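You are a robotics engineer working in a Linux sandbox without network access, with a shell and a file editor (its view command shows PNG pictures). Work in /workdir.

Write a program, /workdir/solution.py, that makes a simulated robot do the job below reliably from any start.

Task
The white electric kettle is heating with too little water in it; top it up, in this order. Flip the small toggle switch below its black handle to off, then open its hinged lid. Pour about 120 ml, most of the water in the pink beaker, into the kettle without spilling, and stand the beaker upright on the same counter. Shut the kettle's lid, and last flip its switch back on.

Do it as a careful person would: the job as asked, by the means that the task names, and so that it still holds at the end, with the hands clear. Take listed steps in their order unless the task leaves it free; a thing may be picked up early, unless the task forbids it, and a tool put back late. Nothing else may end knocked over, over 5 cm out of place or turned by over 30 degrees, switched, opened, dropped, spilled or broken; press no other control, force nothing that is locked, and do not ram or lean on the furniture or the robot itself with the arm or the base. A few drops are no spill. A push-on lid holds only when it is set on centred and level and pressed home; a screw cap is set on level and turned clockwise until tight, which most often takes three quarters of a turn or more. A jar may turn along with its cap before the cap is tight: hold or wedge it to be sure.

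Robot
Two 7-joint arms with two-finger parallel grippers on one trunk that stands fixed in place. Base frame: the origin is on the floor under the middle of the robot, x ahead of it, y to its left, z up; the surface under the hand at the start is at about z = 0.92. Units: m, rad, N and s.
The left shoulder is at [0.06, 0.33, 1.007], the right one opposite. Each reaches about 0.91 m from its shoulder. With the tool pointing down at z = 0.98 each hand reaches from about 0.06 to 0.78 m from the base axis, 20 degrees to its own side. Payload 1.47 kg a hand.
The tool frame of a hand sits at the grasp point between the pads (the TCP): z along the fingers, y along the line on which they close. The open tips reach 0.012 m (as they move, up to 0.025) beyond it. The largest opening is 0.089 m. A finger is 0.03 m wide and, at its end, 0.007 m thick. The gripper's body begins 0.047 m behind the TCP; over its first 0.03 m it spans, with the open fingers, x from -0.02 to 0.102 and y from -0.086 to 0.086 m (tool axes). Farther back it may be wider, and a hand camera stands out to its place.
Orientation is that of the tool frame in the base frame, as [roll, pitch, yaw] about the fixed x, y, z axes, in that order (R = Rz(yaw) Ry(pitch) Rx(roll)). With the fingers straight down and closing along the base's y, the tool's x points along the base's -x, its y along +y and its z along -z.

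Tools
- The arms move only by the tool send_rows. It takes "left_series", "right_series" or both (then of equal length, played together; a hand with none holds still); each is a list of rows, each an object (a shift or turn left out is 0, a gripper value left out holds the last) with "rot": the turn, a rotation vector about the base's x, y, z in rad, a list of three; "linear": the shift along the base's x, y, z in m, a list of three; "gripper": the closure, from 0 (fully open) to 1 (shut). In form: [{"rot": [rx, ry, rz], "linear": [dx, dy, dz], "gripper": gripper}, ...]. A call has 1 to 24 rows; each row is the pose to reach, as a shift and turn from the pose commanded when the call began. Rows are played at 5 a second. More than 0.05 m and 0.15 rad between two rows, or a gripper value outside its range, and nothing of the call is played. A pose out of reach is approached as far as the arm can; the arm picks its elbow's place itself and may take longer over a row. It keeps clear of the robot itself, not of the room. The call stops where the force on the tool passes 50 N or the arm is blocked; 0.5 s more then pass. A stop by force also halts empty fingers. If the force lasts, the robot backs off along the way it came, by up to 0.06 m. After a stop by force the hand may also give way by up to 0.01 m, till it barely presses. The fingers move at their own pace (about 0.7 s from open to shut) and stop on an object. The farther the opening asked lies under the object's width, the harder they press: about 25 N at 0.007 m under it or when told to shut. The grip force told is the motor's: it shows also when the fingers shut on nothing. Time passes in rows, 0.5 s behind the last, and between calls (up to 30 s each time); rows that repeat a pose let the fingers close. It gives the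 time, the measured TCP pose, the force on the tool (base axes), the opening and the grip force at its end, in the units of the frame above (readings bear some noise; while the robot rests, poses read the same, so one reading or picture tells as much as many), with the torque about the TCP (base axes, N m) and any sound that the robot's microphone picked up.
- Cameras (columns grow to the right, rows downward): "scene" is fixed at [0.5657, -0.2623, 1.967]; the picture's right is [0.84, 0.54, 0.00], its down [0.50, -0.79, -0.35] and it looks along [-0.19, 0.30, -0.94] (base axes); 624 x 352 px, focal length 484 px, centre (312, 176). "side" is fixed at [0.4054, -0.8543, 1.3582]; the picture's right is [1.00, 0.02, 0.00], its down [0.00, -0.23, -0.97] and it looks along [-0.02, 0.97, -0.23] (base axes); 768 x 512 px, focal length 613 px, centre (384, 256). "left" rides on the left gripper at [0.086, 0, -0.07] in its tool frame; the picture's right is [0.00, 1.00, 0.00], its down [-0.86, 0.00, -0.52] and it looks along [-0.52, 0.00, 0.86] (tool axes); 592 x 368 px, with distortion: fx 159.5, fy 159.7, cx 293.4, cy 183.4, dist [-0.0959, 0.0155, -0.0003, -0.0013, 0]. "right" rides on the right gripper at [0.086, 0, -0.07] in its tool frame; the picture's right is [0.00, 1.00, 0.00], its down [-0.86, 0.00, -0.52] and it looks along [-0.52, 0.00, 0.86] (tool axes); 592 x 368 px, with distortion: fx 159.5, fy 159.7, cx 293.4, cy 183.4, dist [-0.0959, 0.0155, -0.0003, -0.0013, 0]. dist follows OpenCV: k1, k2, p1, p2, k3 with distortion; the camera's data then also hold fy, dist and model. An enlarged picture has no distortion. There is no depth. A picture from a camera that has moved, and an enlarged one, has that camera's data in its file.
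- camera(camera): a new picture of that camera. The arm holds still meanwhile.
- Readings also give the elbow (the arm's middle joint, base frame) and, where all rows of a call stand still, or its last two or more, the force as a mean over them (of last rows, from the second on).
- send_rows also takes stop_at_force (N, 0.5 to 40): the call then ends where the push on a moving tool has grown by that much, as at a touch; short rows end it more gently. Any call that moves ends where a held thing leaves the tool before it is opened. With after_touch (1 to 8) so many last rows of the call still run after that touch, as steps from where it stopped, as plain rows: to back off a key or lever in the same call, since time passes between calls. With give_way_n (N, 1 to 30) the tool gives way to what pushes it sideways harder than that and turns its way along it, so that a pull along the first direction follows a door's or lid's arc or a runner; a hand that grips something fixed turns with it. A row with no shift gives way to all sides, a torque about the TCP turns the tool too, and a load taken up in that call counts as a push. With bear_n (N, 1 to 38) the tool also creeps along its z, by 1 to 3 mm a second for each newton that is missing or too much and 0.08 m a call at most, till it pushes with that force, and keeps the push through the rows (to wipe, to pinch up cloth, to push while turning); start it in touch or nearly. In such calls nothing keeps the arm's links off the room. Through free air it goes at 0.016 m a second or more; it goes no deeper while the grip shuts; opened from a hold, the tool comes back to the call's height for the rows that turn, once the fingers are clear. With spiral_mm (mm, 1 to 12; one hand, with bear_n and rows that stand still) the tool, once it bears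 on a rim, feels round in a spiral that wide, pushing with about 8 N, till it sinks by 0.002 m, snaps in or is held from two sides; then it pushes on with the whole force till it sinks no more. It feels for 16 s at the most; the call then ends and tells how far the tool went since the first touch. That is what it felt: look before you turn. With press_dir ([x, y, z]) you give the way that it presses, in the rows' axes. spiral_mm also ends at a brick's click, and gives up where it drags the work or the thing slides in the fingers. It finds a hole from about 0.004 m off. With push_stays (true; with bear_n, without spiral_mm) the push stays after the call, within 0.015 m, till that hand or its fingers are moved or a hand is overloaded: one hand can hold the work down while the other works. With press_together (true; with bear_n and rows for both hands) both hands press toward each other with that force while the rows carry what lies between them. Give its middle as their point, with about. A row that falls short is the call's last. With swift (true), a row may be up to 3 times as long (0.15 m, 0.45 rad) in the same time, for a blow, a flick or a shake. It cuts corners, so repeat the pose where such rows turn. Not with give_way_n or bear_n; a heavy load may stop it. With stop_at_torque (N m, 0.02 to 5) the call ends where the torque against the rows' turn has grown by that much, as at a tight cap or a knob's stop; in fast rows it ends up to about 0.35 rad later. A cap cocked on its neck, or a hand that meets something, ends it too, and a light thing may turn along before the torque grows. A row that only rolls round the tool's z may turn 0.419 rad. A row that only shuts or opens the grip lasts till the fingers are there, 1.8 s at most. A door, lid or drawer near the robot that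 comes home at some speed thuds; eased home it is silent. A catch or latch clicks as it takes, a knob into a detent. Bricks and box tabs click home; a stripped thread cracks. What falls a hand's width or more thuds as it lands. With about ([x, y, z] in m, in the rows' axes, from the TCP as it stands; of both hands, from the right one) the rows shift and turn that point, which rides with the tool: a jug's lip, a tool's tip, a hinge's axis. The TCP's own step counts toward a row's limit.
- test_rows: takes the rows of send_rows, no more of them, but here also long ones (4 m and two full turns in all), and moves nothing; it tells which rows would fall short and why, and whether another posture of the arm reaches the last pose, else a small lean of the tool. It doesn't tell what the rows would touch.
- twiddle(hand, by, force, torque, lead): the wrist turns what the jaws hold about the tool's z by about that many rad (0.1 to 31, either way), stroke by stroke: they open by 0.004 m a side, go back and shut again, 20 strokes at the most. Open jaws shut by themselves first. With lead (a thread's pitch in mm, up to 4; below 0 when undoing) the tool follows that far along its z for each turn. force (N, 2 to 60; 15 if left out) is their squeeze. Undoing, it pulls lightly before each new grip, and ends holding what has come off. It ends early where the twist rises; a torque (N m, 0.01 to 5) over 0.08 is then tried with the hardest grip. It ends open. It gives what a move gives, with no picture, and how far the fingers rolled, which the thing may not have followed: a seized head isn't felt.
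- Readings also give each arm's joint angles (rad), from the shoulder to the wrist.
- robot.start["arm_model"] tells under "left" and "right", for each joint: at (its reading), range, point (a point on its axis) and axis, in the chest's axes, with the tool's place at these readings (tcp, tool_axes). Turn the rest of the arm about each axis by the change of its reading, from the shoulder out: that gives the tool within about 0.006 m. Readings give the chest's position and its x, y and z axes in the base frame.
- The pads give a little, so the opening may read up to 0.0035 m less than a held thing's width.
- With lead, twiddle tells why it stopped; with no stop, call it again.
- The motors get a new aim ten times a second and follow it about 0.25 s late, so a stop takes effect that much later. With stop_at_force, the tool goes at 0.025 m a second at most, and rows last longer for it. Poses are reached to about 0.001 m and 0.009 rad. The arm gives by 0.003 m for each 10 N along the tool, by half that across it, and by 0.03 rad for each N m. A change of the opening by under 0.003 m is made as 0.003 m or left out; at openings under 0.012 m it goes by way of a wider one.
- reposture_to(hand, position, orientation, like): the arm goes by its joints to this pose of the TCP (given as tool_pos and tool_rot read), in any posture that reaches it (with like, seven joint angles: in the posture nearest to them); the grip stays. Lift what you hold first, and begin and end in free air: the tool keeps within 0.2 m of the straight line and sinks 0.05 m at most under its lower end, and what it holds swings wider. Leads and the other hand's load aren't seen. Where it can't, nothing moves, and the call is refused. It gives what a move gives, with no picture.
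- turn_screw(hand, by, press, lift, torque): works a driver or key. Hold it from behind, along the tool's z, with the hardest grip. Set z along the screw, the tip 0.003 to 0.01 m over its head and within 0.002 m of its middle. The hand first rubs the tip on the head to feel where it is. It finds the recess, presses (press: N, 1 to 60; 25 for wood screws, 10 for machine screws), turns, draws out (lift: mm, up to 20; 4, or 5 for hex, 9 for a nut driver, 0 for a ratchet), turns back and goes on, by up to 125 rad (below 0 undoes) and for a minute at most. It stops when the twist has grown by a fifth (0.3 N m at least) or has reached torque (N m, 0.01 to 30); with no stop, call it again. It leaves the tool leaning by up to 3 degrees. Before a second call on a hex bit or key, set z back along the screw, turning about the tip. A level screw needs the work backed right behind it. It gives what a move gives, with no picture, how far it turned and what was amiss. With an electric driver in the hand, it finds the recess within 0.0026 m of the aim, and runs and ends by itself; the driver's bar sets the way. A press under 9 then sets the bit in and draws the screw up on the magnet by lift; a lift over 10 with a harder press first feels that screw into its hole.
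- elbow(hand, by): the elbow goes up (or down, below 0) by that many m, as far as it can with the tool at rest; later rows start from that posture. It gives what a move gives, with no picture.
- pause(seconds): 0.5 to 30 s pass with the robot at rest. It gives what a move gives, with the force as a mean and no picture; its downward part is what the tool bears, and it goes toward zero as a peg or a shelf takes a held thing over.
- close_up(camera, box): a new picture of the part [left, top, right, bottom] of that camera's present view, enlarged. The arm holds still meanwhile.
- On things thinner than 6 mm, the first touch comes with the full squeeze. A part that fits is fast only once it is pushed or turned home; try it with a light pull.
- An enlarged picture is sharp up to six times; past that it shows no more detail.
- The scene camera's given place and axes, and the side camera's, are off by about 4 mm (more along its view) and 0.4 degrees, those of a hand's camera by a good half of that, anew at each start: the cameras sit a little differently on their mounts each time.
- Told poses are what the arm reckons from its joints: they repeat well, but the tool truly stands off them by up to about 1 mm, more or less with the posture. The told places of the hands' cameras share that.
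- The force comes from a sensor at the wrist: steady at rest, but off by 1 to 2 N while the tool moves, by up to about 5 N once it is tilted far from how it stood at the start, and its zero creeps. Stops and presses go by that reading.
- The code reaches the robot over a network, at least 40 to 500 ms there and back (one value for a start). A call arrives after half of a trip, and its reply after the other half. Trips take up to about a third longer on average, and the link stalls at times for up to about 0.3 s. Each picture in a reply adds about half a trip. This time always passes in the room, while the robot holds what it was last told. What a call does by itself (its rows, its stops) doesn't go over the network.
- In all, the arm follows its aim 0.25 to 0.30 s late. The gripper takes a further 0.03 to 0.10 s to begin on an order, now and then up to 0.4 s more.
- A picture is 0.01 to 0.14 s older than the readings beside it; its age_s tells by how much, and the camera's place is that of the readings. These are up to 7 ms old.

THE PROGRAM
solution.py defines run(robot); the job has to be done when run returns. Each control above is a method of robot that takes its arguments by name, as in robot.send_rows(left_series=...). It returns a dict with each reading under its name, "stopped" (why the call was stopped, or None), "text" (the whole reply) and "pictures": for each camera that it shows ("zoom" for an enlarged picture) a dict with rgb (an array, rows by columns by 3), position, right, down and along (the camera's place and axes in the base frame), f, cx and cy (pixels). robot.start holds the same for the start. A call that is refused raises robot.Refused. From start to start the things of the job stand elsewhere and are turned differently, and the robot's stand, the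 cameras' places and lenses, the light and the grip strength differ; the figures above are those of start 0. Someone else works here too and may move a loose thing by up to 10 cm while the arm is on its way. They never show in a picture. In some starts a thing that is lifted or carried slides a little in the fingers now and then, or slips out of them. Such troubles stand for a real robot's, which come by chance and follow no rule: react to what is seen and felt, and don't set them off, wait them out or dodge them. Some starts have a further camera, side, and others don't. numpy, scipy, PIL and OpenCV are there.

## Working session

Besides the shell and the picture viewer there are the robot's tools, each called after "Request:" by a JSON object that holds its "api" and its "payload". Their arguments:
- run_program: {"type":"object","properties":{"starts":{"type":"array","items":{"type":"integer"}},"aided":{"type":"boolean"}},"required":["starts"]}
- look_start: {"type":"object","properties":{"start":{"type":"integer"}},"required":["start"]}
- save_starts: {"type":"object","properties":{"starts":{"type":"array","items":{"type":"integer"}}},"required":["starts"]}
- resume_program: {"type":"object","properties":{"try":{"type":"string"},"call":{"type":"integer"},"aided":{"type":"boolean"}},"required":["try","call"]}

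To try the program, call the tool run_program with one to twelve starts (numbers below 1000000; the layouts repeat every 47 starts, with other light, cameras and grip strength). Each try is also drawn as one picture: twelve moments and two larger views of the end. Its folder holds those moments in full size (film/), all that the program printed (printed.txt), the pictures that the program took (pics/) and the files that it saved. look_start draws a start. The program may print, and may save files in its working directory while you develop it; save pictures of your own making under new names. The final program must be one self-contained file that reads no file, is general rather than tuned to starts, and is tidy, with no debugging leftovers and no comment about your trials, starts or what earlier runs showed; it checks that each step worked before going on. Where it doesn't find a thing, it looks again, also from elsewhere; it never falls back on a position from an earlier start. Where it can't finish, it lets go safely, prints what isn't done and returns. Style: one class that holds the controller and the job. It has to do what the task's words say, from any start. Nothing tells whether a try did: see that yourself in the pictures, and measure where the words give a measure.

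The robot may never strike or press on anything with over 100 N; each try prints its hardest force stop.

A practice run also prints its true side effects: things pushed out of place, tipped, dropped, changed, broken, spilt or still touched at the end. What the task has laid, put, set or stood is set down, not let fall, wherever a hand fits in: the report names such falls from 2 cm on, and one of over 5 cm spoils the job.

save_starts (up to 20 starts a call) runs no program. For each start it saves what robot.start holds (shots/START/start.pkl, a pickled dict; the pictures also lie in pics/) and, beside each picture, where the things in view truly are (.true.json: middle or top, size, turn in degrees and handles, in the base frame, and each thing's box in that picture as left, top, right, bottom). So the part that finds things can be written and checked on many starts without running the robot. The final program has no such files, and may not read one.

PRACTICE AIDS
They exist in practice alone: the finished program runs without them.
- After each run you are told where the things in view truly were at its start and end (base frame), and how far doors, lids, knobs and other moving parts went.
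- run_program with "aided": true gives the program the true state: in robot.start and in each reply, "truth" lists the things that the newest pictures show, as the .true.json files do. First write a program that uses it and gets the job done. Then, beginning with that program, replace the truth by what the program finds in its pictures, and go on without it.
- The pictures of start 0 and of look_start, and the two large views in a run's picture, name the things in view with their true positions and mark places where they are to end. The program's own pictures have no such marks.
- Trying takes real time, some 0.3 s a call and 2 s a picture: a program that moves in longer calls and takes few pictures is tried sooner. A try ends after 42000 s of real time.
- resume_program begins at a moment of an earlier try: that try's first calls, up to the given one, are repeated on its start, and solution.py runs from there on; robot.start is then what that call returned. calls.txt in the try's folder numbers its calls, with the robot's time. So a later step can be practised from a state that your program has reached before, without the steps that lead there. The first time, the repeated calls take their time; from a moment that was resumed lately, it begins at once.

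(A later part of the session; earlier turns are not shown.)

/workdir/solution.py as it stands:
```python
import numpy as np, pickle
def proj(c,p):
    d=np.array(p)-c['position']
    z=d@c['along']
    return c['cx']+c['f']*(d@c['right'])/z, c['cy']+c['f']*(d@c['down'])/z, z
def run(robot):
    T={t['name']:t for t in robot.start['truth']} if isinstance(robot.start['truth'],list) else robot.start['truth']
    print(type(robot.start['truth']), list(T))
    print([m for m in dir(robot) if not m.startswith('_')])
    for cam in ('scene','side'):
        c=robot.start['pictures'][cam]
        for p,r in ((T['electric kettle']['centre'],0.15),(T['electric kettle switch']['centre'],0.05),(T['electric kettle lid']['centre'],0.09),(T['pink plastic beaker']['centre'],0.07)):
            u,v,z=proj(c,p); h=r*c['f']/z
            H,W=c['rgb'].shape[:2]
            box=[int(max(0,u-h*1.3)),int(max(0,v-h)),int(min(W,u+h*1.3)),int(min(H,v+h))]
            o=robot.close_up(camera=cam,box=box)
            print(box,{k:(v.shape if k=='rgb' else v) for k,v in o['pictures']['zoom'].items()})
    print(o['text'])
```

Request:
{"api": "run_program", "payload": {"starts": [0], "aided": true}}

```text
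start 0: the program ran to its end; ended at 1 s after 8 calls; force stops 0; side effects: none; picture: runs/004_start0/film.png
truly, at the start (base frame, m): electric kettle switch middle [0.564, 0.013, 0.949], turned to 14.0 degrees (shut 0.0, open 14.0); electric kettle lid middle [0.661, 0.065, 1.135], turned to -0.0 degrees (shut 0.0, open 82.0); pink plastic beaker middle [0.362, -0.225, 0.968], turned -80.0 degrees; electric kettle middle [0.66, 0.037, 1.034], turned -90.0 degrees; street counter top [0.4, 0.2, 0.92], turned 90.0 degrees; bread roll middle [0.396, 0.168, 0.944]; bread roll middle [0.401, 0.095, 0.944]; enamel plate middle [0.4, 0.13, 0.929], turned 90.0 degrees
truly, at the end (base frame, m): electric kettle switch middle [0.564, 0.013, 0.949], turned to 14.0 degrees (shut 0.0, open 14.0); electric kettle lid middle [0.661, 0.065, 1.135], turned to -0.0 degrees (shut 0.0, open 82.0); pink plastic beaker middle [0.362, -0.225, 0.968], turned -80.0 degrees; electric kettle middle [0.66, 0.037, 1.034], turned -90.0 degrees; street counter top [0.4, 0.2, 0.92], turned 90.0 degrees; bread roll middle [0.396, 0.168, 0.944]; bread roll middle [0.401, 0.095, 0.944]; enamel plate middle [0.4, 0.13, 0.929], turned 90.0 degrees
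truly, parts that move: electric kettle switch turns from 0 (shut) to 14 (open) degrees: 14 at the start, 14 to 14 on the way, 14 at the end; electric kettle lid turns from 0 (shut) to 82 (open) degrees: -0 at the start, -0 to -0 on the way, -0 at the end
<class 'list'> ['electric kettle switch', 'electric kettle lid', 'pink plastic beaker', 'electric kettle', 'street counter', 'bread roll', 'enamel plate']
['Refused', 'start']
[335, 171, 534, 324] {'position': array([ 0.5657, -0.2623,  1.967 ]), 'right': array([0.8437, 0.5368, 0.    ]), 'down': array([ 0.5023, -0.7894, -0.3529]), 'along': array([-0.1894,  0.2977, -0.9357]), 'f': 1112.5, 'cx': 30.2, 'cy': 11.5, 'age_s': 0.021, 'rgb': (352, 624, 3)}
[350, 218, 410, 265] {'position': array([ 0.5657, -0.2623,  1.967 ]), 'right': array([0.8437, 0.5368, 0.    ]), 'down': array([ 0.5023, -0.7894, -0.3529]), 'along': array([-0.1894,  0.2977, -0.9357]), 'f': 3621.5, 'cx': -197.3, 'cy': -314.6, 'age_s': 0.014, 'rgb': (352, 624, 3)}
[390, 172, 522, 273] {'position': array([ 0.5657, -0.2623,  1.967 ]), 'right': array([0.8437, 0.5368, 0.    ]), 'down': array([ 0.5023, -0.7894, -0.3529]), 'along': array([-0.1894,  0.2977, -0.9357]), 'f': 1685.3, 'cx': -189.9, 'cy': 13.9, 'age_s': 0.037, 'rgb': (352, 624, 3)}
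[192, 250, 282, 318] {'position': array([ 0.5657, -0.2623,  1.967 ]), 'right': array([0.8437, 0.5368, 0.    ]), 'down': array([ 0.5023, -0.7894, -0.3529]), 'along': array([-0.1894,  0.2977, -0.9357]), 'f': 2503.1, 'cx': 700.2, 'cy': -383.1, 'age_s': 0.04, 'rgb': (352, 624, 3)}
[434, 231, 689, 427] {'position': array([ 0.4054, -0.8543,  1.3582]), 'right': array([0.9998, 0.0197, 0.    ]), 'down': array([ 0.0045, -0.2298, -0.9732]), 'along': array([-0.0192,  0.973 , -0.2298]), 'f': 1602.0, 'cx': -79.7, 'cy': 65.3, 'age_s': 0.037, 'rgb': (512, 768, 3)}
[456, 354, 541, 419] {'position': array([ 0.4054, -0.8543,  1.3582]), 'right': array([0.9998, 0.0197, 0.    ]), 'down': array([ 0.0045, -0.2298, -0.9732]), 'along': array([-0.0192,  0.973 , -0.2298]), 'f': 4830.7, 'cx': -517.9, 'cy': -771.9, 'age_s': 0.027, 'rgb': (512, 768, 3)}
[486, 201, 638, 319] {'position': array([ 0.4054, -0.8543,  1.3582]), 'right': array([0.9998, 0.0197, 0.    ]), 'down': array([ 0.0045, -0.2298, -0.9732]), 'along': array([-0.0192,  0.973 , -0.2298]), 'f': 2661.0, 'cx': -388.3, 'cy': 238.6, 'age_s': 0.016, 'rgb': (512, 768, 3)}
[277, 399, 436, 512] {'position': array([ 0.4054, -0.8543,  1.3582]), 'right': array([0.9998, 0.0197, 0.    ]), 'down': array([ 0.0045, -0.2298, -0.9732]), 'along': array([-0.0192,  0.973 , -0.2298]), 'f': 2778.7, 'cx': 508.6, 'cy': -647.9, 'age_s': 0.02, 'rgb': (512, 768, 3)}
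4.53 times; it has an f, cx and cy of its own
```

```bash
cd /workdir; ls runs/004_start0 runs/004_start0/pics; cat > dev/tile.py <<'E'
import sys,cv2,numpy as np
out=sys.argv[1]; n=int(sys.argv[2]); W=int(sys.argv[3]); fs=sys.argv[4:]
ims=[]
for f in fs:
    im=cv2.imread(f); im=cv2.resize(im,(W,int(im.shape[0]*W/im.shape[1])),interpolation=cv2.INTER_CUBIC if W>im.shape[1] else cv2.INTER_AREA)
    lab=f.split('/'); lab=(lab[1]+' ' if len(lab)>2 else '')+lab[-1][:-4]
    cv2.putText(im,lab,(5,14),0,0.45,(0,255,255),1); ims.append(im)
rows=[]
for i in range(0,len(ims),n):
    r=ims[i:i+n]; h=max(x.shape[0] for x in r)
    r=[np.pad(x,((0,h-x.shape[0]),(0,0),(0,0))) for x in r]
    while len(r)<n: r.append(r[0]*0)
    rows.append(np.hstack(r))
cv2.imwrite(out,np.vstack(rows))
E
python3 dev/tile.py dev/m.png 2 760 $(ls runs/004_start0/pics/*zoom*.png)
```

```text
runs/004_start0:
calls.txt
film
film.png
pics
printed.txt
solution.py

runs/004_start0/pics:
000_left.json
000_left.png
000_right.json
000_right.png
000_scene.json
000_scene.png
000_side.json
000_side.png
001_zoom.json
001_zoom.png
002_zoom.json
002_zoom.png
003_zoom.json
003_zoom.png
004_zoom.json
004_zoom.png
005_zoom.json
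005_zoom.png
006_zoom.json
006_zoom.png
007_zoom.json
007_zoom.png
008_zoom.json
008_zoom.png
```

View /workdir/dev/m.png

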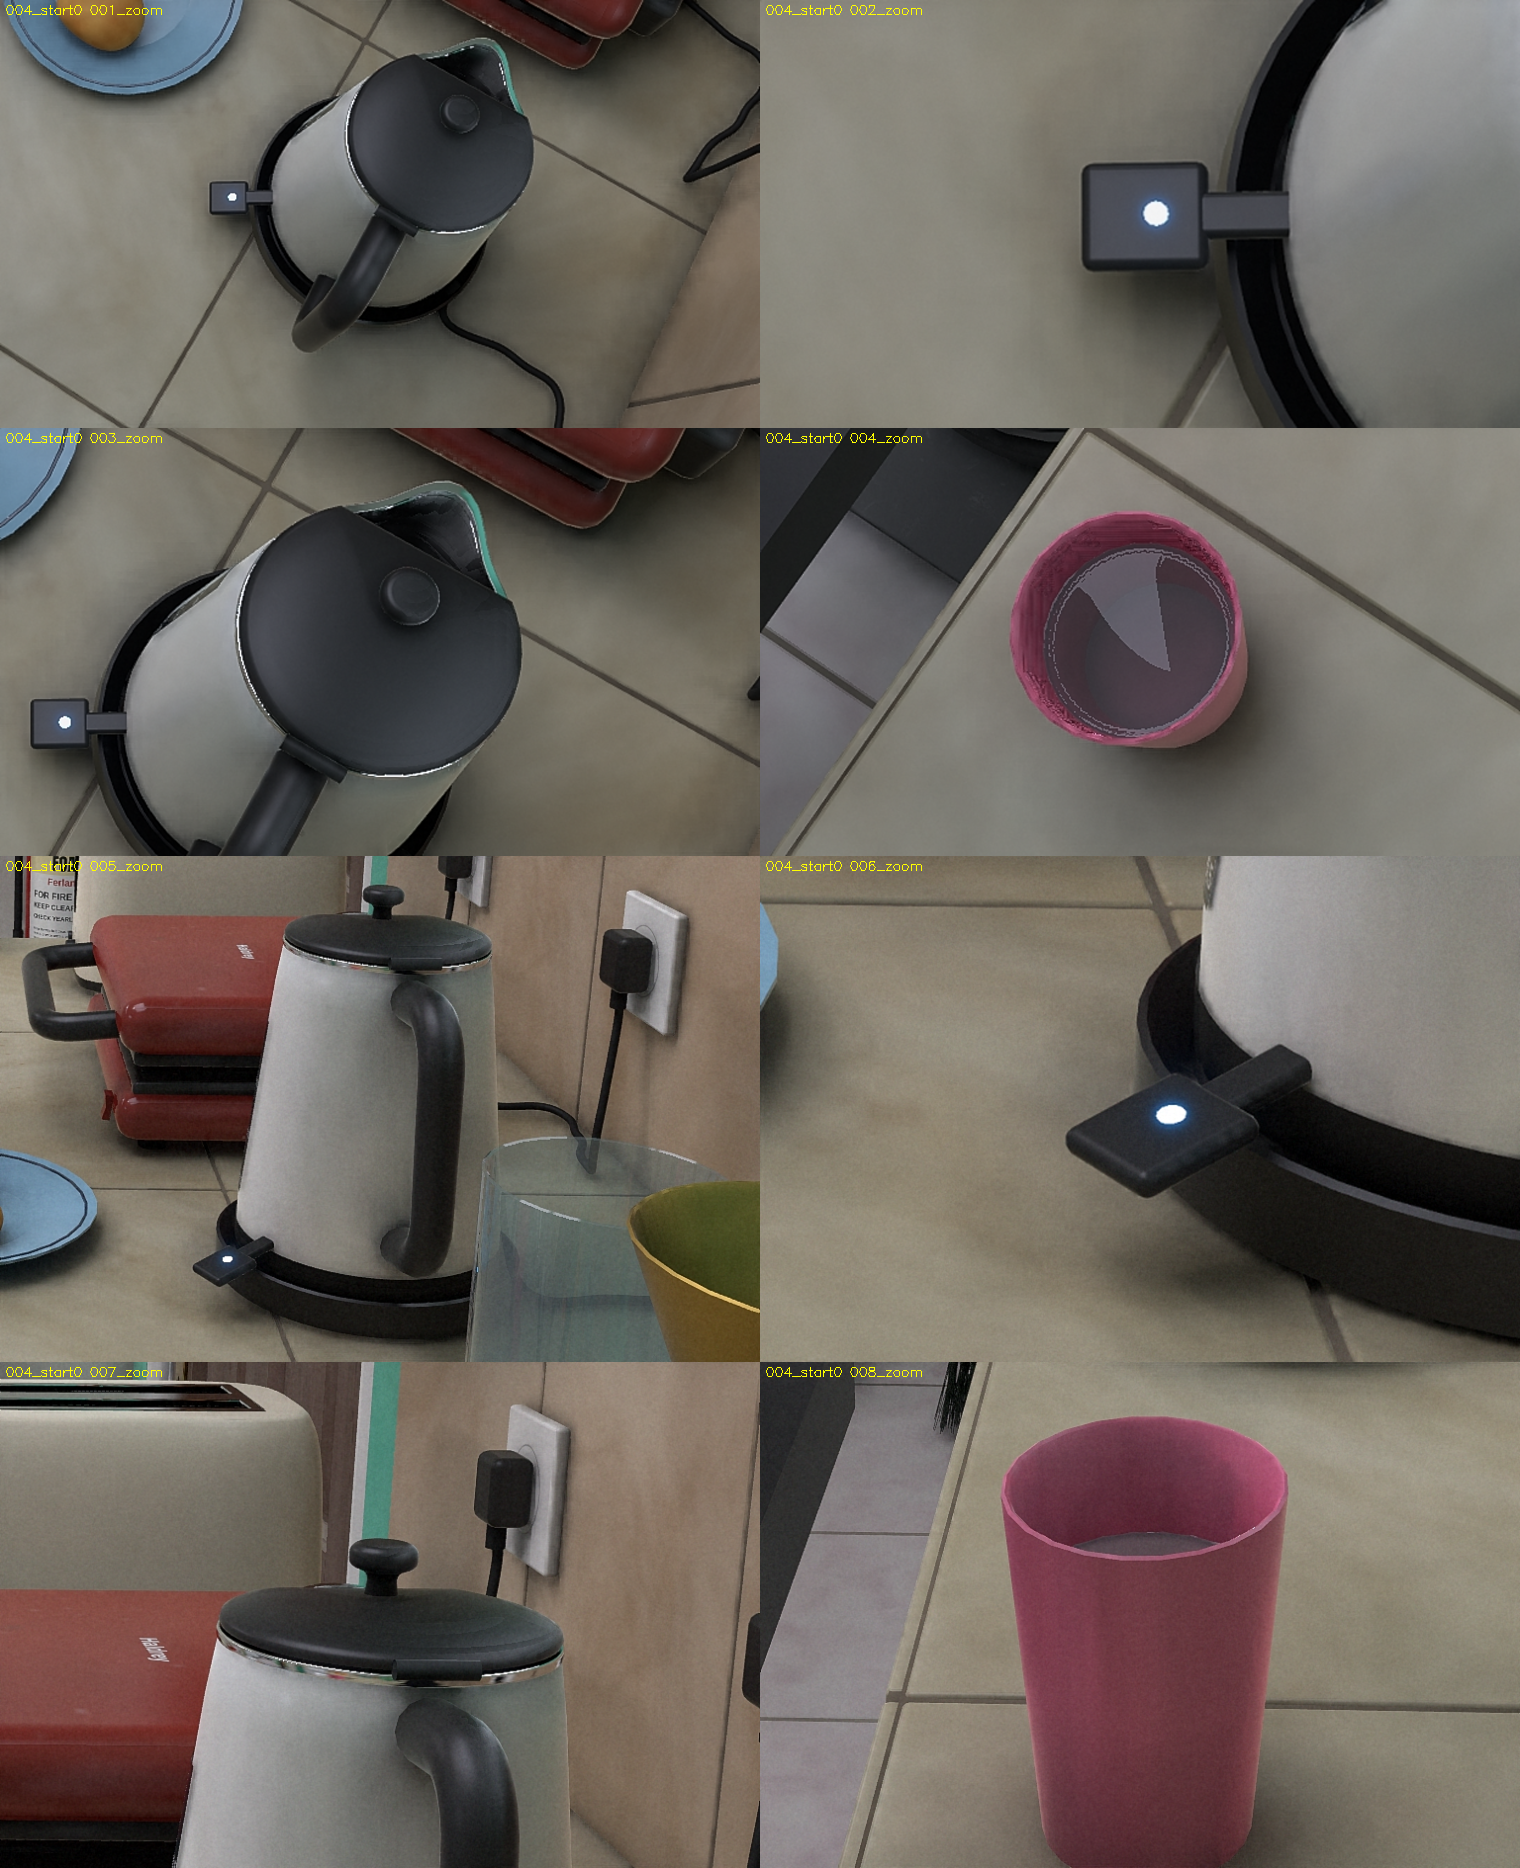

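```bash
cd /workdir; cat > dev/base.py <<'E'
import numpy as np, pickle, time, cv2
from scipy.spatial.transform import Rotation as Rot
UP=np.array([0,0,1.])
def rv(v): return Rot.from_rotvec(v).as_matrix()
def tool_R(yaw,pitch,roll=0.):
    """z along yaw, pitched down; camera (tool x) up at roll 0. degrees"""
    y,p=np.radians([yaw,pitch])
    z=np.array([np.cos(p)*np.cos(y),np.cos(p)*np.sin(y),-np.sin(p)])
    x=np.array([np.sin(p)*np.cos(y),np.sin(p)*np.sin(y),np.cos(p)])
    R=np.column_stack([x,np.cross(z,x),z])
    return R@rv([0,0,np.radians(roll)])
class Arm:
    def __init__(s,m,chest):
        s.q0=np.array(m['at']); s.lo,s.hi=np.array(m['range']).T
        s.pt=np.array(m['point'])+chest; s.ax=np.array(m['axis']); s.ax/=np.linalg.norm(s.ax,axis=1)[:,None]
        s.tcp=np.array(m['tcp'])+chest; s.R0=Rot.from_matrix(np.array(m['tool_axes']).T).as_matrix()
        s.K=np.array([[[0,-a[2],a[1]],[a[2],0,-a[0]],[-a[1],a[0],0]] for a in s.ax]); s.K2=s.K@s.K
    def chain(s,q):
        d=np.asarray(q)-s.q0
        Rs=np.eye(3)+np.sin(d)[:,None,None]*s.K+(1-np.cos(d))[:,None,None]*s.K2
        R=np.eye(3);t=np.zeros(3);RR=[];tt=[]
        for i in range(7):
            t=t+R@(s.pt[i]-Rs[i]@s.pt[i]); R=R@Rs[i]; RR.append(R); tt.append(t)
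        return np.array(RR),np.array(tt)
    def fk(s,q):
        R,t=s.chain(q)
        return R[6]@s.tcp+t[6],R[6]@s.R0,np.einsum('ijk,ik->ij',R,s.pt)+t,np.einsum('ijk,ik->ij',R,s.ax)
    def ik(s,p,R,q,n=60):
        q=np.array(q,float)
        for _ in range(n):
            c,Rc,P,A=s.fk(q)
            e=np.r_[p-c,.25*Rot.from_matrix(R@Rc.T).as_rotvec()]
            if np.linalg.norm(e)<3e-4: return q
            J=np.vstack([np.cross(A,c-P).T,.25*A.T])
            dq=J.T@np.linalg.solve(J@J.T+4e-4*np.eye(6),e)
            q=np.clip(q+dq*min(1,.35/np.abs(dq).max()),s.lo+.05,s.hi-.05)
        return None
class Base:
    def __init__(s,robot):
        s.robot=robot; s.r=dict(robot.start); s.n=0
        if 'arm_model' in robot.start:
            s.arm={h:Arm(robot.start['arm_model'][h],np.array(robot.start['chest position'])) for h in ('left','right')}
        s.truth={}; s.note(robot.start)
    def note(s,o):
        s.r.update(o)
        for t in o.get('truth') or []: s.truth[t['name']]=t
        return o
    def call(s,name,**k):
        s.n+=1
        return s.note(getattr(s.robot,name)(**k))
    def pose(s,h): return np.array(s.r[h+'_tool_pos']),Rot.from_euler('xyz',s.r[h+'_tool_rot']).as_matrix()
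    def q(s,h): return np.array(s.r[h+'_joint angles'])
    def show(s,h,tag=''):
        r=s.r
        print(s.n,tag,'t',r['time_s'],'p',r[h+'_tool_pos'],'F',r[h+'_wrist_force'],'T',r[h+'_ft_torque'],'w',r[h+'_width'],'g',r[h+'_grasp_force'],'q',np.round(r[h+'_joint angles'],2).tolist(),'stop',r['stopped'])
    def follow(s,h,poses,grip=None,base=None,**k):
        p0,R0=base or s.pose(h)
        for i in range(0,len(poses),24):
            rows=[]
            for p,R in poses[i:i+24]:
                row={'linear':(p-p0).tolist(),'rot':Rot.from_matrix(R@R0.T).as_rotvec().tolist()}
                if grip is not None: row['gripper']=grip
                rows.append(row)
            o=s.call('send_rows',**{h+'_series':rows},**k)
            p0,R0=p,R
            if o['stopped']: break
        return o
    def line(s,h,p,R=None,step=.04,turn=.12,grip=None,**k):
        p0,R0=s.pose(h); R=R0 if R is None else R; p=np.array(p,float)
        w=Rot.from_matrix(R@R0.T).as_rotvec()
        n=int(max(1,np.ceil(np.linalg.norm(p-p0)/step),np.ceil(np.linalg.norm(w)/turn)))
        return s.follow(h,[(p0+(p-p0)*i/n,rv(w*i/n)@R0) for i in range(1,n+1)],grip,**k)
    def repost(s,h,p,R,like=None):
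        k={} if like is None else {'like':[float(x) for x in like]}
        return s.call('reposture_to',hand=h,position=[float(x) for x in p],orientation=Rot.from_matrix(R).as_euler('xyz').tolist(),**k)
    def grip(s,h,g,n=1,**k):
        return s.call('send_rows',**{h+'_series':[{'gripper':g}]*n},**k)
    def zoom(s,cam,p,rad):
        if cam in('left','right'):
            c=s.call('camera',camera=cam)['pictures'][cam]
        else: c=s.r0pics[cam] if hasattr(s,'r0pics') else s.robot.start['pictures'][cam]
        d=np.array(p)-c['position']; z=d@c['along']; x,y=d@c['right']/z,d@c['down']/z
        if 'dist' in c:
            r2=x*x+y*y; k=1+c['dist'][0]*r2+c['dist'][1]*r2*r2; x*=k;y*=k
        u,v=c['cx']+c['f']*x,c['cy']+c['f']*y; hh=rad*c['f']/z; H,W=c['rgb'].shape[:2]
        box=[int(max(0,u-hh*W/H)),int(max(0,v-hh)),int(min(W,u+hh*W/H)),int(min(H,v+hh))]
        return s.call('close_up',camera=cam,box=box)['pictures']['zoom']
E
cat > dev/e1.py <<'E'
def run(robot):
    b=Base(robot); T=b.truth
    sw=np.array(T['electric kettle switch']['centre'])
    t=time.time()
    R=tool_R(30,35); p=sw-R[:,2]*.08+[0,0,.02]
    print('ik',b.arm['right'].ik(p,R,b.q('right')))
    p0,R0=b.pose('right')
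    o=b.call('test_rows',right_series=[{'linear':(p-p0).tolist(),'rot':Rot.from_matrix(R@R0.T).as_rotvec().tolist()}]); print(o.keys(),o['text'])
    o=b.line('left',[.25,.33,1.3]); print(o['text'],list(o['pictures']),time.time()-t)
    o=b.repost('right',p+[0,0,.15],R); print(o['text'],time.time()-t)
    o=b.line('right',p,R); b.show('right')
    o=b.call('pause',seconds=2); print(o['text'],o.keys())
    b.zoom('right',sw,.04)
    b.zoom('side',p-R[:,2]*.06,.13)
    b.zoom('scene',p-R[:,2]*.06,.13)
    b.call('camera',camera='side');b.call('camera',camera='scene')
E
cat dev/base.py dev/e1.py > solution.py
```

```text
(no output)
```

Request:
{"api": "run_program", "payload": {"starts": [0], "aided": true}}

```text
start 0: the program ran to its end; ended at 10 s after 11 calls; force stops 0; side effects: none; picture: runs/005_start0/film.png
truly, at the start (base frame, m): electric kettle switch middle [0.564, 0.013, 0.949], turned to 14.0 degrees (shut 0.0, open 14.0); electric kettle lid middle [0.661, 0.065, 1.135], turned to -0.0 degrees (shut 0.0, open 82.0); pink plastic beaker middle [0.362, -0.225, 0.968], turned -80.0 degrees; electric kettle middle [0.66, 0.037, 1.034], turned -90.0 degrees; street counter top [0.4, 0.2, 0.92], turned 90.0 degrees; bread roll middle [0.396, 0.168, 0.944]; bread roll middle [0.401, 0.095, 0.944]; enamel plate middle [0.4, 0.13, 0.929], turned 90.0 degrees
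truly, at the end (base frame, m): electric kettle switch middle [0.564, 0.013, 0.949], turned to 14.0 degrees (shut 0.0, open 14.0); electric kettle lid middle [0.661, 0.065, 1.135], turned to -0.0 degrees (shut 0.0, open 82.0); pink plastic beaker middle [0.362, -0.225, 0.968], turned -80.0 degrees; electric kettle middle [0.66, 0.037, 1.034], turned -90.0 degrees; street counter top [0.4, 0.2, 0.92], turned 90.0 degrees; bread roll middle [0.401, 0.095, 0.944]; kettle base middle [0.66, 0.068, 0.931], turned -90.0 degrees; enamel plate middle [0.4, 0.13, 0.929], turned 90.0 degrees; bread roll middle [0.396, 0.168, 0.944]; coffee maker tank middle [0.67, -0.245, 1.036], turned -90.0 degrees; third street counter drawer middle [0.481, 0.015, 0.73], slid to 0.0 (shut 0.0, open 0.37); sandwich press switch middle [0.519, 0.29, 0.948], turned to -7.0 degrees (shut -7.0, open 7.0); kettle base cord middle [0.834, -0.028, 0.948]; drip coffee maker middle [0.675, -0.33, 1.08], turned -90.0 degrees; kettle base plug middle [0.881, -0.08, 1.08], turned -90.0 degrees; slice of bread middle [0.365, 0.419, 0.927]
truly, parts that move: electric kettle switch turns from 0 (shut) to 14 (open) degrees: 14 at the start, 14 to 14 on the way, 14 at the end; electric kettle lid turns from 0 (shut) to 82 (open) degrees: -0 at the start, -0 to -0 on the way, -0 at the end; sandwich press switch turns from -7 (shut) to 7 (open) degrees: -7 at the start, -7 to -7 on the way, -7 at the end; third street counter drawer slides from 0 (shut) to 370 (open) mm: 0 at the start, 0 to 0 on the way, 0 at the end
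e: [0.2, -0.1, 0.0]
right_ft_torque: [0.01, 0.02, 0.0]
right_width: 0.0887
right_grasp_force: 0.0
right_joint angles: [0.74, 0.056, 0.028, 0.761, -0.002, 2.325, -2.375]
right_elbow: [0.1101, -0.2829, 1.2969]
left joints allow a turn about the tool's z of: [1.396, -6.283]
chest position: [-0.0, -0.0001, 1.007]
chest axes: [[1.0, 0.0, -0.0001], [0.0, 1.0, 0.0001], [0.0001, -0.0001, 1.0]] [] 4.575353145599365
time_s: 4.5
left_tool_pos: [0.2501, 0.3295, 1.2996]
left_tool_rot: [-3.14, 0.002, -3.142]
left_wrist_force: [0.2, 0.2, -0.1]
left_ft_torque: [-0.03, 0.04, 0.0]
left_width: 0.0887
left_grasp_force: 0.0
left_joint angles: [0.586, -0.614, -0.218, 1.508, -0.157, 2.229, -2.831]
left_elbow: [-0.0388, 0.41, 1.276]
right_tool_pos: [0.5073, -0.0196, 1.1651]
right_tool_rot: [-3.137, -0.958, 0.522]
right_wrist_force: [0.4, 0.1, -0.2]
right_ft_torque: [0.0, 0.03, 0.01]
right_width: 0.0887
right_grasp_force: 0.0
right_joint angles: [-0.75, -0.887, 1.026, 2.171, 1.335, 0.744, -0.771]
right_elbow: [-0.0628, -0.154, 1.2132]
chest position: [-0.0, 0.0, 1.007]
chest axes: [[1.0, 0.0, 0.0], [0.0, 1.0, 0.0], [0.0, 0.0, 1.0]] 11.09337568283081
4  t 6.0 p [0.5071, -0.0207, 1.0145] F [-0.1, 0.1, -0.1] T [0.0, 0.0, -0.01] w 0.0887 g 0.1 q [-0.8, -0.85, 1.36, 2.36, 1.85, 0.5, -1.18] stop None
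time_s: 8.6
left_tool_pos: [0.25, 0.3295, 1.2996]
left_tool_rot: [-3.14, 0.0, -3.142]
left_wrist_force: [0.2, 0.1, 0.1]
left_mean force: [0.13, -0.01, 0.06]
left_ft_torque: [-0.01, 0.03, 0.0]
left_width: 0.0887
left_grasp_force: 0.1
left_joint angles: [0.586, -0.614, -0.218, 1.508, -0.157, 2.229, -2.831]
left_elbow: [-0.0389, 0.41, 1.2761]
right_tool_pos: [0.507, -0.0204, 1.015]
right_tool_rot: [-3.141, -0.958, 0.525]
right_wrist_force: [0.4, 0.2, 0.0]
right_mean force: [0.31, 0.1, -0.05]
right_ft_torque: [-0.02, 0.04, 0.0]
right_width: 0.0887
right_grasp_force: 0.1
right_joint angles: [-0.794, -0.853, 1.354, 2.358, 1.841, 0.501, -1.171]
right_elbow: [-0.0531, -0.142, 1.208]
chest position: [-0.0001, 0.0, 1.007]
chest axes: [[1.0, 0.0, 0.0], [0.0, 1.0, 0.0], [0.0, 0.0, 1.0]] dict_keys(['stopped', 'text', 'time_s', 'left_tool_pos', 'left_tool_rot', 'left_wrist_force', 'left_mean force', 'left_ft_torque', 'left_width', 'left_grasp_force', 'left_joint angles', 'left_elbow', 'right_tool_pos', 'right_tool_rot', 'right_wrist_force', 'right_mean force', 'right_ft_torque', 'right_width', 'right_grasp_force', 'right_joint angles', 'right_elbow', 'chest position', 'chest axes', 'truth', 'pictures'])
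```

```bash
cd /workdir; head -12 runs/005_start0/printed.txt | cut -c1-400; cat runs/005_start0/calls.txt | cut -c1-200; ls runs/005_start0/pics/*.png; python3 dev/tile.py dev/m.png 2 760 $(ls runs/005_start0/pics/*.png | tail -6)
```

```text
ik [ 0.56060285 -0.08123383  0.26244441  2.44880274  0.96912402 -0.28185207
 -0.75792937]
dict_keys(['stopped', 'text', 'every row is in reach', 'truth', 'pictures']) every row is in reach
time_s: 1.9
left_tool_pos: [0.25, 0.3298, 1.2988]
left_tool_rot: [-3.138, 0.0, 3.14]
left_wrist_force: [0.4, -0.3, -0.5]
left_ft_torque: [0.03, 0.05, 0.0]
left_width: 0.0887
left_grasp_force: 0.0
left_joint angles: [0.586, -0.616, -0.22, 1.511, -0.155, 2.227, -2.833]
left_elbow: [-0.0398, 0.4101, 1.2759]
1 0.1 s test_rows
2 1.9 s send_rows
3 4.5 s reposture_to
4 6.0 s send_rows
5 8.6 s pause
6 8.7 s camera
7 8.8 s close_up
8 9.0 s close_up
9 9.2 s close_up
10 9.3 s camera
11 9.5 s camera
runs/005_start0/pics/000_left.png
runs/005_start0/pics/000_right.png
runs/005_start0/pics/000_scene.png
runs/005_start0/pics/000_side.png
runs/005_start0/pics/007_right.png
runs/005_start0/pics/008_zoom.png
runs/005_start0/pics/009_zoom.png
runs/005_start0/pics/010_zoom.png
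runs/005_start0/pics/011_side.png
runs/005_start0/pics/012_scene.png
```

View /workdir/dev/m.png

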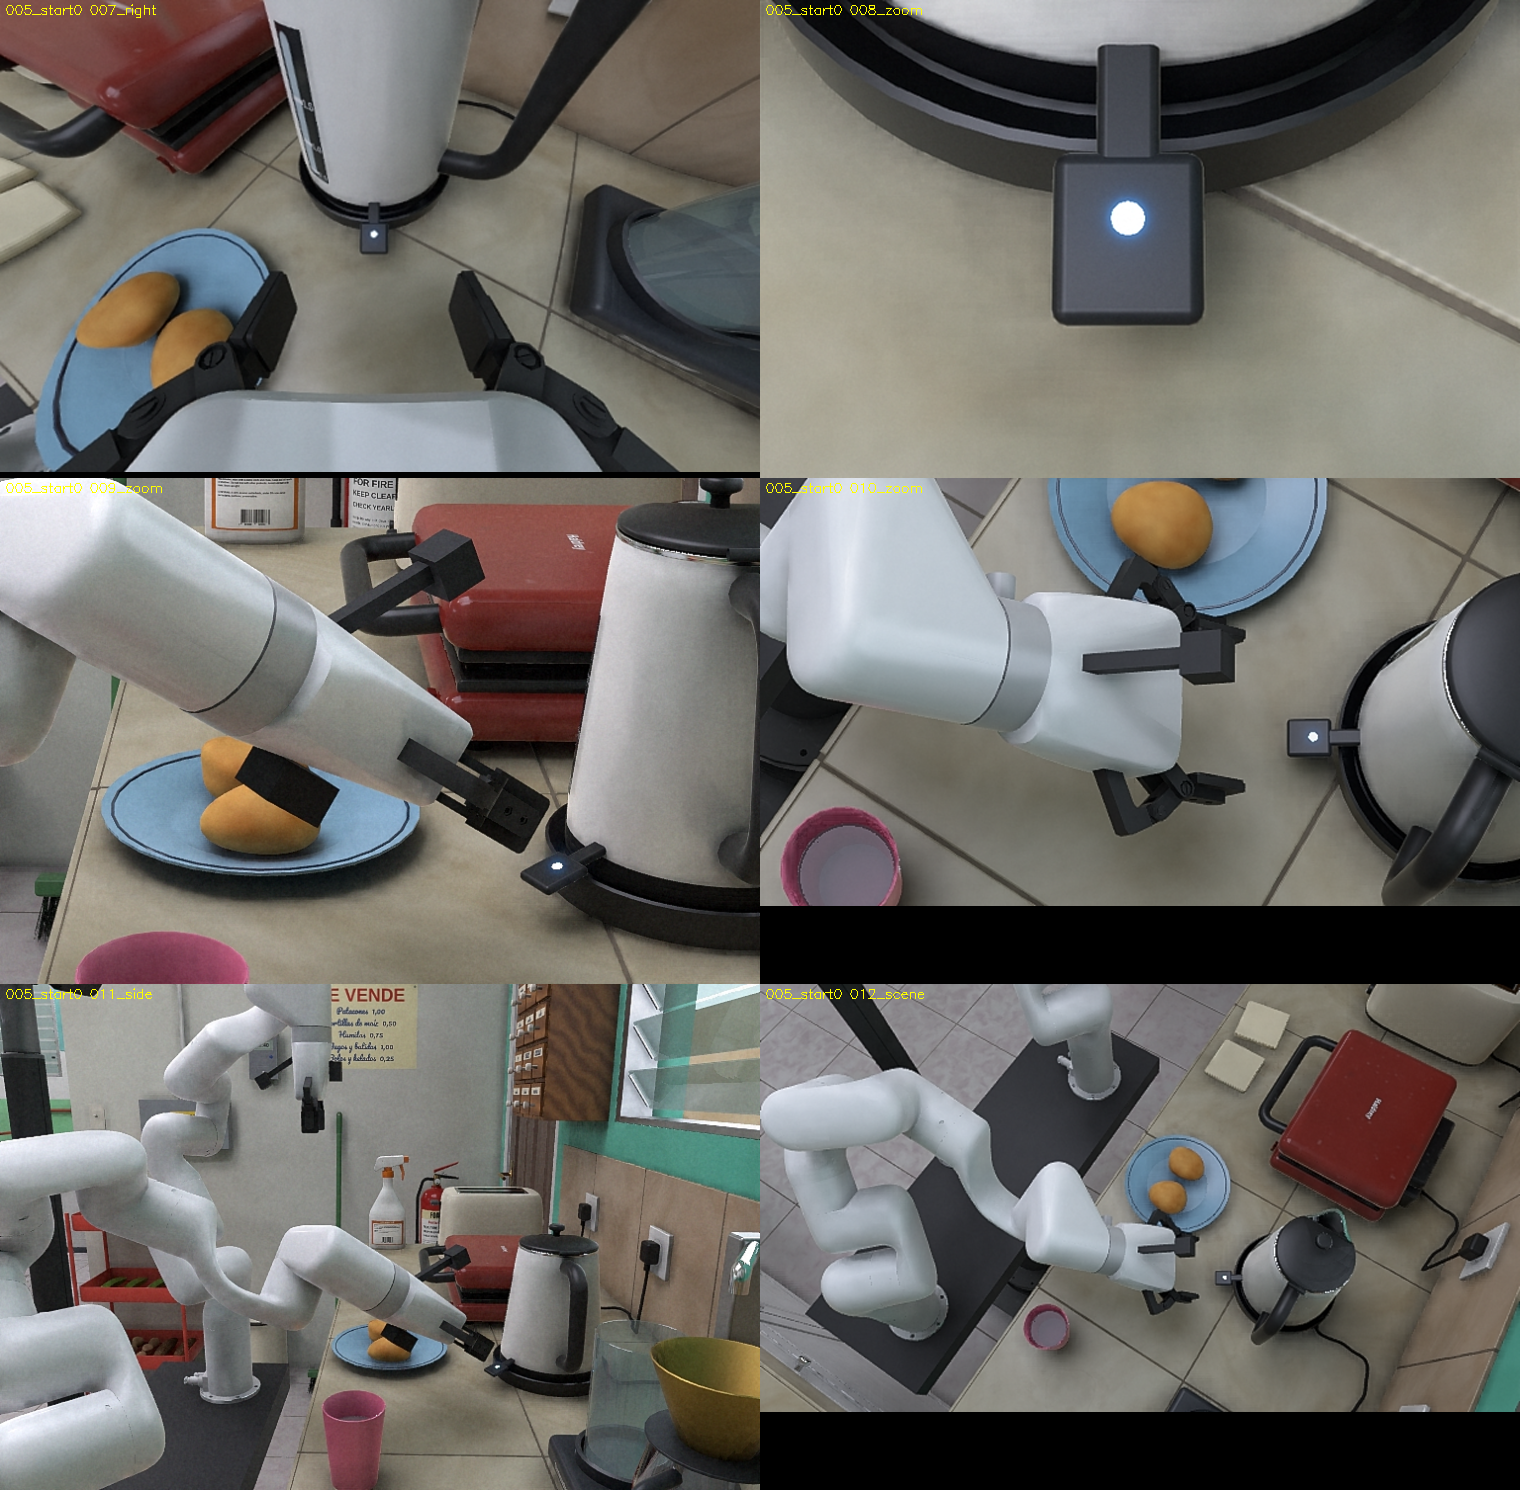

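```bash
cd /workdir; cat > dev/e2.py <<'E'
def run(robot):
    b=Base(robot); T=b.truth
    b.line('left',[.25,.33,1.3])
    p=np.array([.52,-.1,1.3]); out=[]
    for roll,g in ((0,0),(90,0),(90,.5),(90,1)):
        R=tool_R(0,10,roll)
        if roll==0: b.repost('right',p,R)
        else: b.line('right',p,R,grip=g)
        b.grip('right',g,3); b.show('right')
        z=b.zoom('side',p-R[:,2]*.11,.13)
        out.append((z,b.pose('right'),b.q('right'),b.r['right_width']))
    for g in (.25,.75,.9): b.grip('right',g); b.show('right')
    pickle.dump(out,open('grip.pkl','wb'))
E
cat dev/base.py dev/e2.py > solution.py
```

```text
(no output)
```

Request:
{"api": "run_program", "payload": {"starts": [0], "aided": true}}

```text
start 0: the program ran to its end; ended at 23 s after 16 calls; force stops 0; side effects: none; picture: runs/006_start0/film.png
truly, at the start (base frame, m): electric kettle switch middle [0.564, 0.013, 0.949], turned to 14.0 degrees (shut 0.0, open 14.0); electric kettle lid middle [0.661, 0.065, 1.135], turned to -0.0 degrees (shut 0.0, open 82.0); pink plastic beaker middle [0.362, -0.225, 0.968], turned -80.0 degrees; electric kettle middle [0.66, 0.037, 1.034], turned -90.0 degrees; street counter top [0.4, 0.2, 0.92], turned 90.0 degrees; bread roll middle [0.396, 0.168, 0.944]; bread roll middle [0.401, 0.095, 0.944]; enamel plate middle [0.4, 0.13, 0.929], turned 90.0 degrees
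truly, at the end (base frame, m): electric kettle switch middle [0.564, 0.013, 0.949], turned to 14.0 degrees (shut 0.0, open 14.0); electric kettle lid middle [0.661, 0.065, 1.135], turned to -0.0 degrees (shut 0.0, open 82.0); pink plastic beaker middle [0.362, -0.225, 0.968], turned -80.0 degrees; electric kettle middle [0.66, 0.037, 1.034], turned -90.0 degrees; street counter top [0.4, 0.2, 0.92], turned 90.0 degrees; coffee maker tank middle [0.67, -0.245, 1.036], turned -90.0 degrees; mesh coffee filter middle [0.67, -0.4, 1.112], turned -150.0 degrees; slice of bread middle [0.365, 0.419, 0.927]; kettle base plug middle [0.881, -0.08, 1.08], turned -90.0 degrees; bread roll middle [0.396, 0.168, 0.944]; bread roll middle [0.401, 0.095, 0.944]; street window lever middle [0.834, -0.335, 1.46], turned to 35.0 degrees (shut 0.0, open 70.0); kettle base middle [0.66, 0.068, 0.931], turned -90.0 degrees; drip coffee maker middle [0.675, -0.33, 1.08], turned -90.0 degrees; glass coffee jug middle [0.649, -0.412, 1.022], turned -150.0 degrees; slice of bread middle [0.365, 0.539, 0.927]
truly, parts that move: electric kettle switch turns from 0 (shut) to 14 (open) degrees: 14 at the start, 14 to 14 on the way, 14 at the end; electric kettle lid turns from 0 (shut) to 82 (open) degrees: -0 at the start, -0 to -0 on the way, -0 at the end; sandwich press switch turns from -7 (shut) to 7 (open) degrees: -7 at the start, -7 to -7 on the way, -7 at the end; street window lever turns from 0 (shut) to 70 (open) degrees: 35 at the start, 35 to 35 on the way, 35 at the end
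3  t 8.3 p [0.5198, -0.1, 1.2997] F [0.5, 0.1, 0.0] T [0.0, 0.01, -0.01] w 0.0887 g 0.1 q [0.6, -0.46, 0.02, 2.13, -1.4, 0.6, 1.49] stop None
6  t 13.2 p [0.5203, -0.1001, 1.3007] F [0.3, 0.1, 0.0] T [0.0, 0.02, -0.02] w 0.0887 g 0.1 q [0.5, -0.46, 0.08, 2.13, -1.36, 0.57, 3.05] stop None
9  t 15.9 p [0.5203, -0.1, 1.2993] F [0.4, 0.1, -0.1] T [0.0, 0.0, -0.01] w 0.0448 g 0.1 q [0.5, -0.46, 0.08, 2.13, -1.36, 0.57, 3.05] stop None
12  t 18.6 p [0.5197, -0.1005, 1.3005] F [0.4, 0.2, 0.0] T [0.0, 0.01, -0.03] w 0.0 g 19.9 q [0.5, -0.47, 0.09, 2.13, -1.37, 0.57, 3.06] stop None
14  t 20.2 p [0.5197, -0.1005, 1.3005] F [0.4, 0.2, 0.0] T [0.0, 0.01, -0.02] w 0.0671 g 0.0 q [0.5, -0.47, 0.09, 2.13, -1.37, 0.57, 3.06] stop None
15  t 21.5 p [0.5197, -0.1005, 1.3005] F [0.5, 0.3, -0.1] T [0.0, 0.01, -0.03] w 0.0223 g 0.0 q [0.5, -0.47, 0.09, 2.13, -1.37, 0.57, 3.06] stop None
16  t 22.5 p [0.5197, -0.1005, 1.3005] F [0.5, 0.2, 0.0] T [-0.01, 0.02, -0.03] w 0.0088 g 0.0 q [0.5, -0.47, 0.09, 2.13, -1.37, 0.57, 3.06] stop None
```

```bash
cd /workdir; cat > dev/grid.py <<'E'
import pickle,cv2,numpy as np,glob
out=pickle.load(open(glob.glob('runs/006_start0/**/grip.pkl',recursive=True)[0],'rb'))
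def proj(c,P):
    d=P-c['position']; z=d@c['along']
    return np.stack([c['cx']+c['f']*(d@c['right'])/z,c['cy']+c['f']*(d@c['down'])/z],-1)
ims=[]
for k,(c,(p,R),q,w) in enumerate(out):
    im=(255*(c['rgb'][:,:,::-1]/255.)**.7).astype(np.uint8).copy(); ax=0 if k==0 else 1
    ov=im.copy()
    for a in np.arange(-.12,.121,.02):
        u=proj(c,np.array([p+R[:,ax]*a+R[:,2]*z for z in(-.3,.04)])).round().astype(int)
        cv2.line(ov,tuple(u[0]),tuple(u[1]),(0,0,255) if abs(a)<1e-6 else (0,200,0),1); cv2.putText(im,f'{a*1000:.0f}',tuple(u[1]),0,.4,(0,255,255),1)
    for z in np.arange(-.3,.041,.02):
        u=proj(c,np.array([p+R[:,ax]*a+R[:,2]*z for a in(-.11,.11)])).round().astype(int)
        cv2.line(ov,tuple(u[0]),tuple(u[1]),(0,0,255) if abs(z)<1e-6 else (0,200,0),1); cv2.putText(im,f'{z*1000:.0f}',tuple(u[1]),0,.4,(0,255,255),1)
    ims.append(cv2.addWeighted(im,.65,ov,.35,0))
cv2.imwrite('dev/m.png',np.vstack([np.hstack(ims[:2]),np.hstack(ims[2:])]))
E
python3 dev/grid.py
```

```text
(no output)
```

View /workdir/dev/m.png

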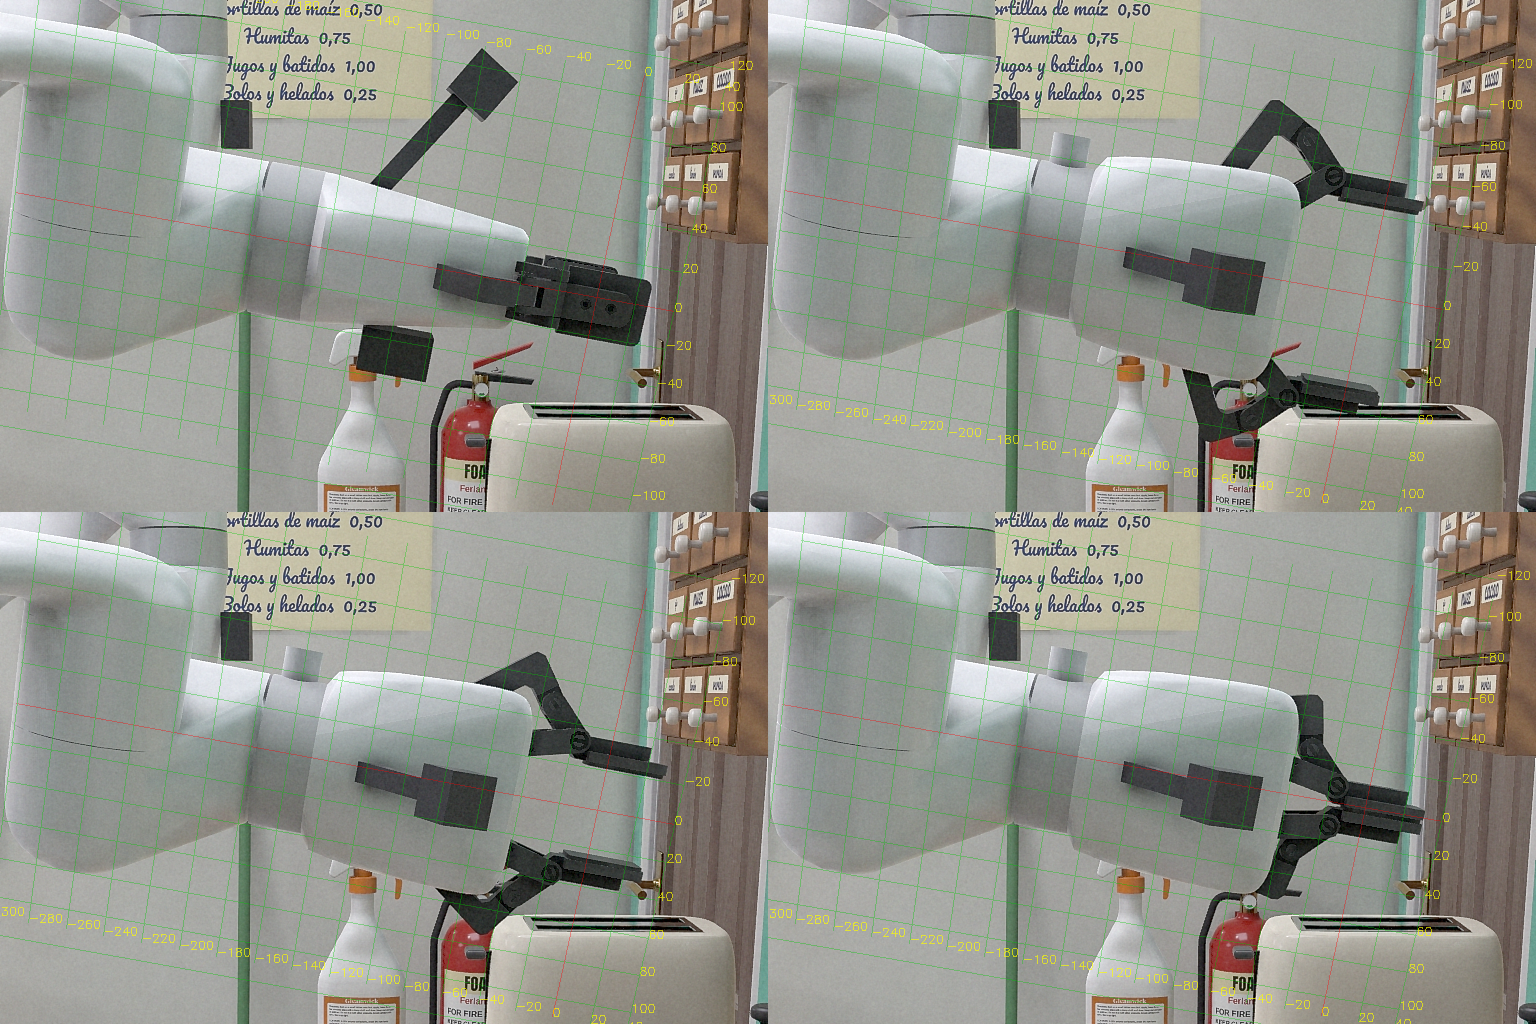

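```bash
cd /workdir; cat > dev/e3.py <<'E'
def run(robot):
    b=Base(robot); T=b.truth; h='right'
    S='electric kettle switch'; L='electric kettle lid'
    piv=np.array(T[S]['pivot']); u=np.array([-.866,-.5,0]); ax=np.array([.5,-.866,0])
    b.line('left',[.25,.33,1.3])
    R=tool_R(30,35); p=piv+u*.049; p[2]=.956
    b.repost(h,p-R[:,2]*.06+[0,0,.12],R)
    b.line(h,p-R[:,2]*.04,R,grip=.5)
    b.line(h,p,R,step=.01); b.show(h)
    b.grip(h,.85,3); b.show(h,'grip')
    base=(p,R)
    for a in range(2,17,2):
        Q=rv(-ax*np.radians(a)); tgt=(piv+Q@(p-piv),Q@R)
        b.follow(h,[tgt],base=base); base=tgt
        b.show(h,f"{a} {T[S]['now']}")
    b.grip(h,.5,2); b.show(h,f"{T[S]['now']}")
    p1,R1=b.pose(h)
    b.line(h,p1-R[:,2]*.08+[0,0,.02],R); b.zoom(h,T[S]['centre'],.04)
    b.line(h,[.5,0,1.25],R)
    kn=np.array(T[L]['handles'][0]); hp=np.array(T[L]['pivot'])
    R=tool_R(20,35); p=kn-R[:,2]*.008+[0,0,.008]
    b.line(h,p-R[:,2]*.07+[0,0,.01],R); b.zoom(h,kn,.05)
    b.line(h,p,R,step=.015); b.show(h)
    b.grip(h,.85,3); b.show(h,'grip'); b.zoom('side',kn,.06)
    base=(p,R)
    for a in [1,2,3,5,8,12,18,25,32,39,46,53,60,67,74,78,80,82]:
        Q=rv([np.radians(a),0,0]); tgt=(hp+Q@(p-hp),Q@R)
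        b.follow(h,[tgt],base=base); base=tgt
        b.show(h,f"{a} {T[L]['now']}")
    b.grip(h,.5,2); b.show(h,f"{T[L]['now']}")
    p1,R1=b.pose(h)
    b.line(h,p1-R1[:,2]*.08); b.call('pause',seconds=3); b.zoom(h,p1,.08); b.zoom('side',kn,.13); b.zoom('scene',kn,.13); b.show(h,f"{T[L]['now']}")
E
cat dev/base.py dev/e3.py > solution.py
```

```text
(no output)
```

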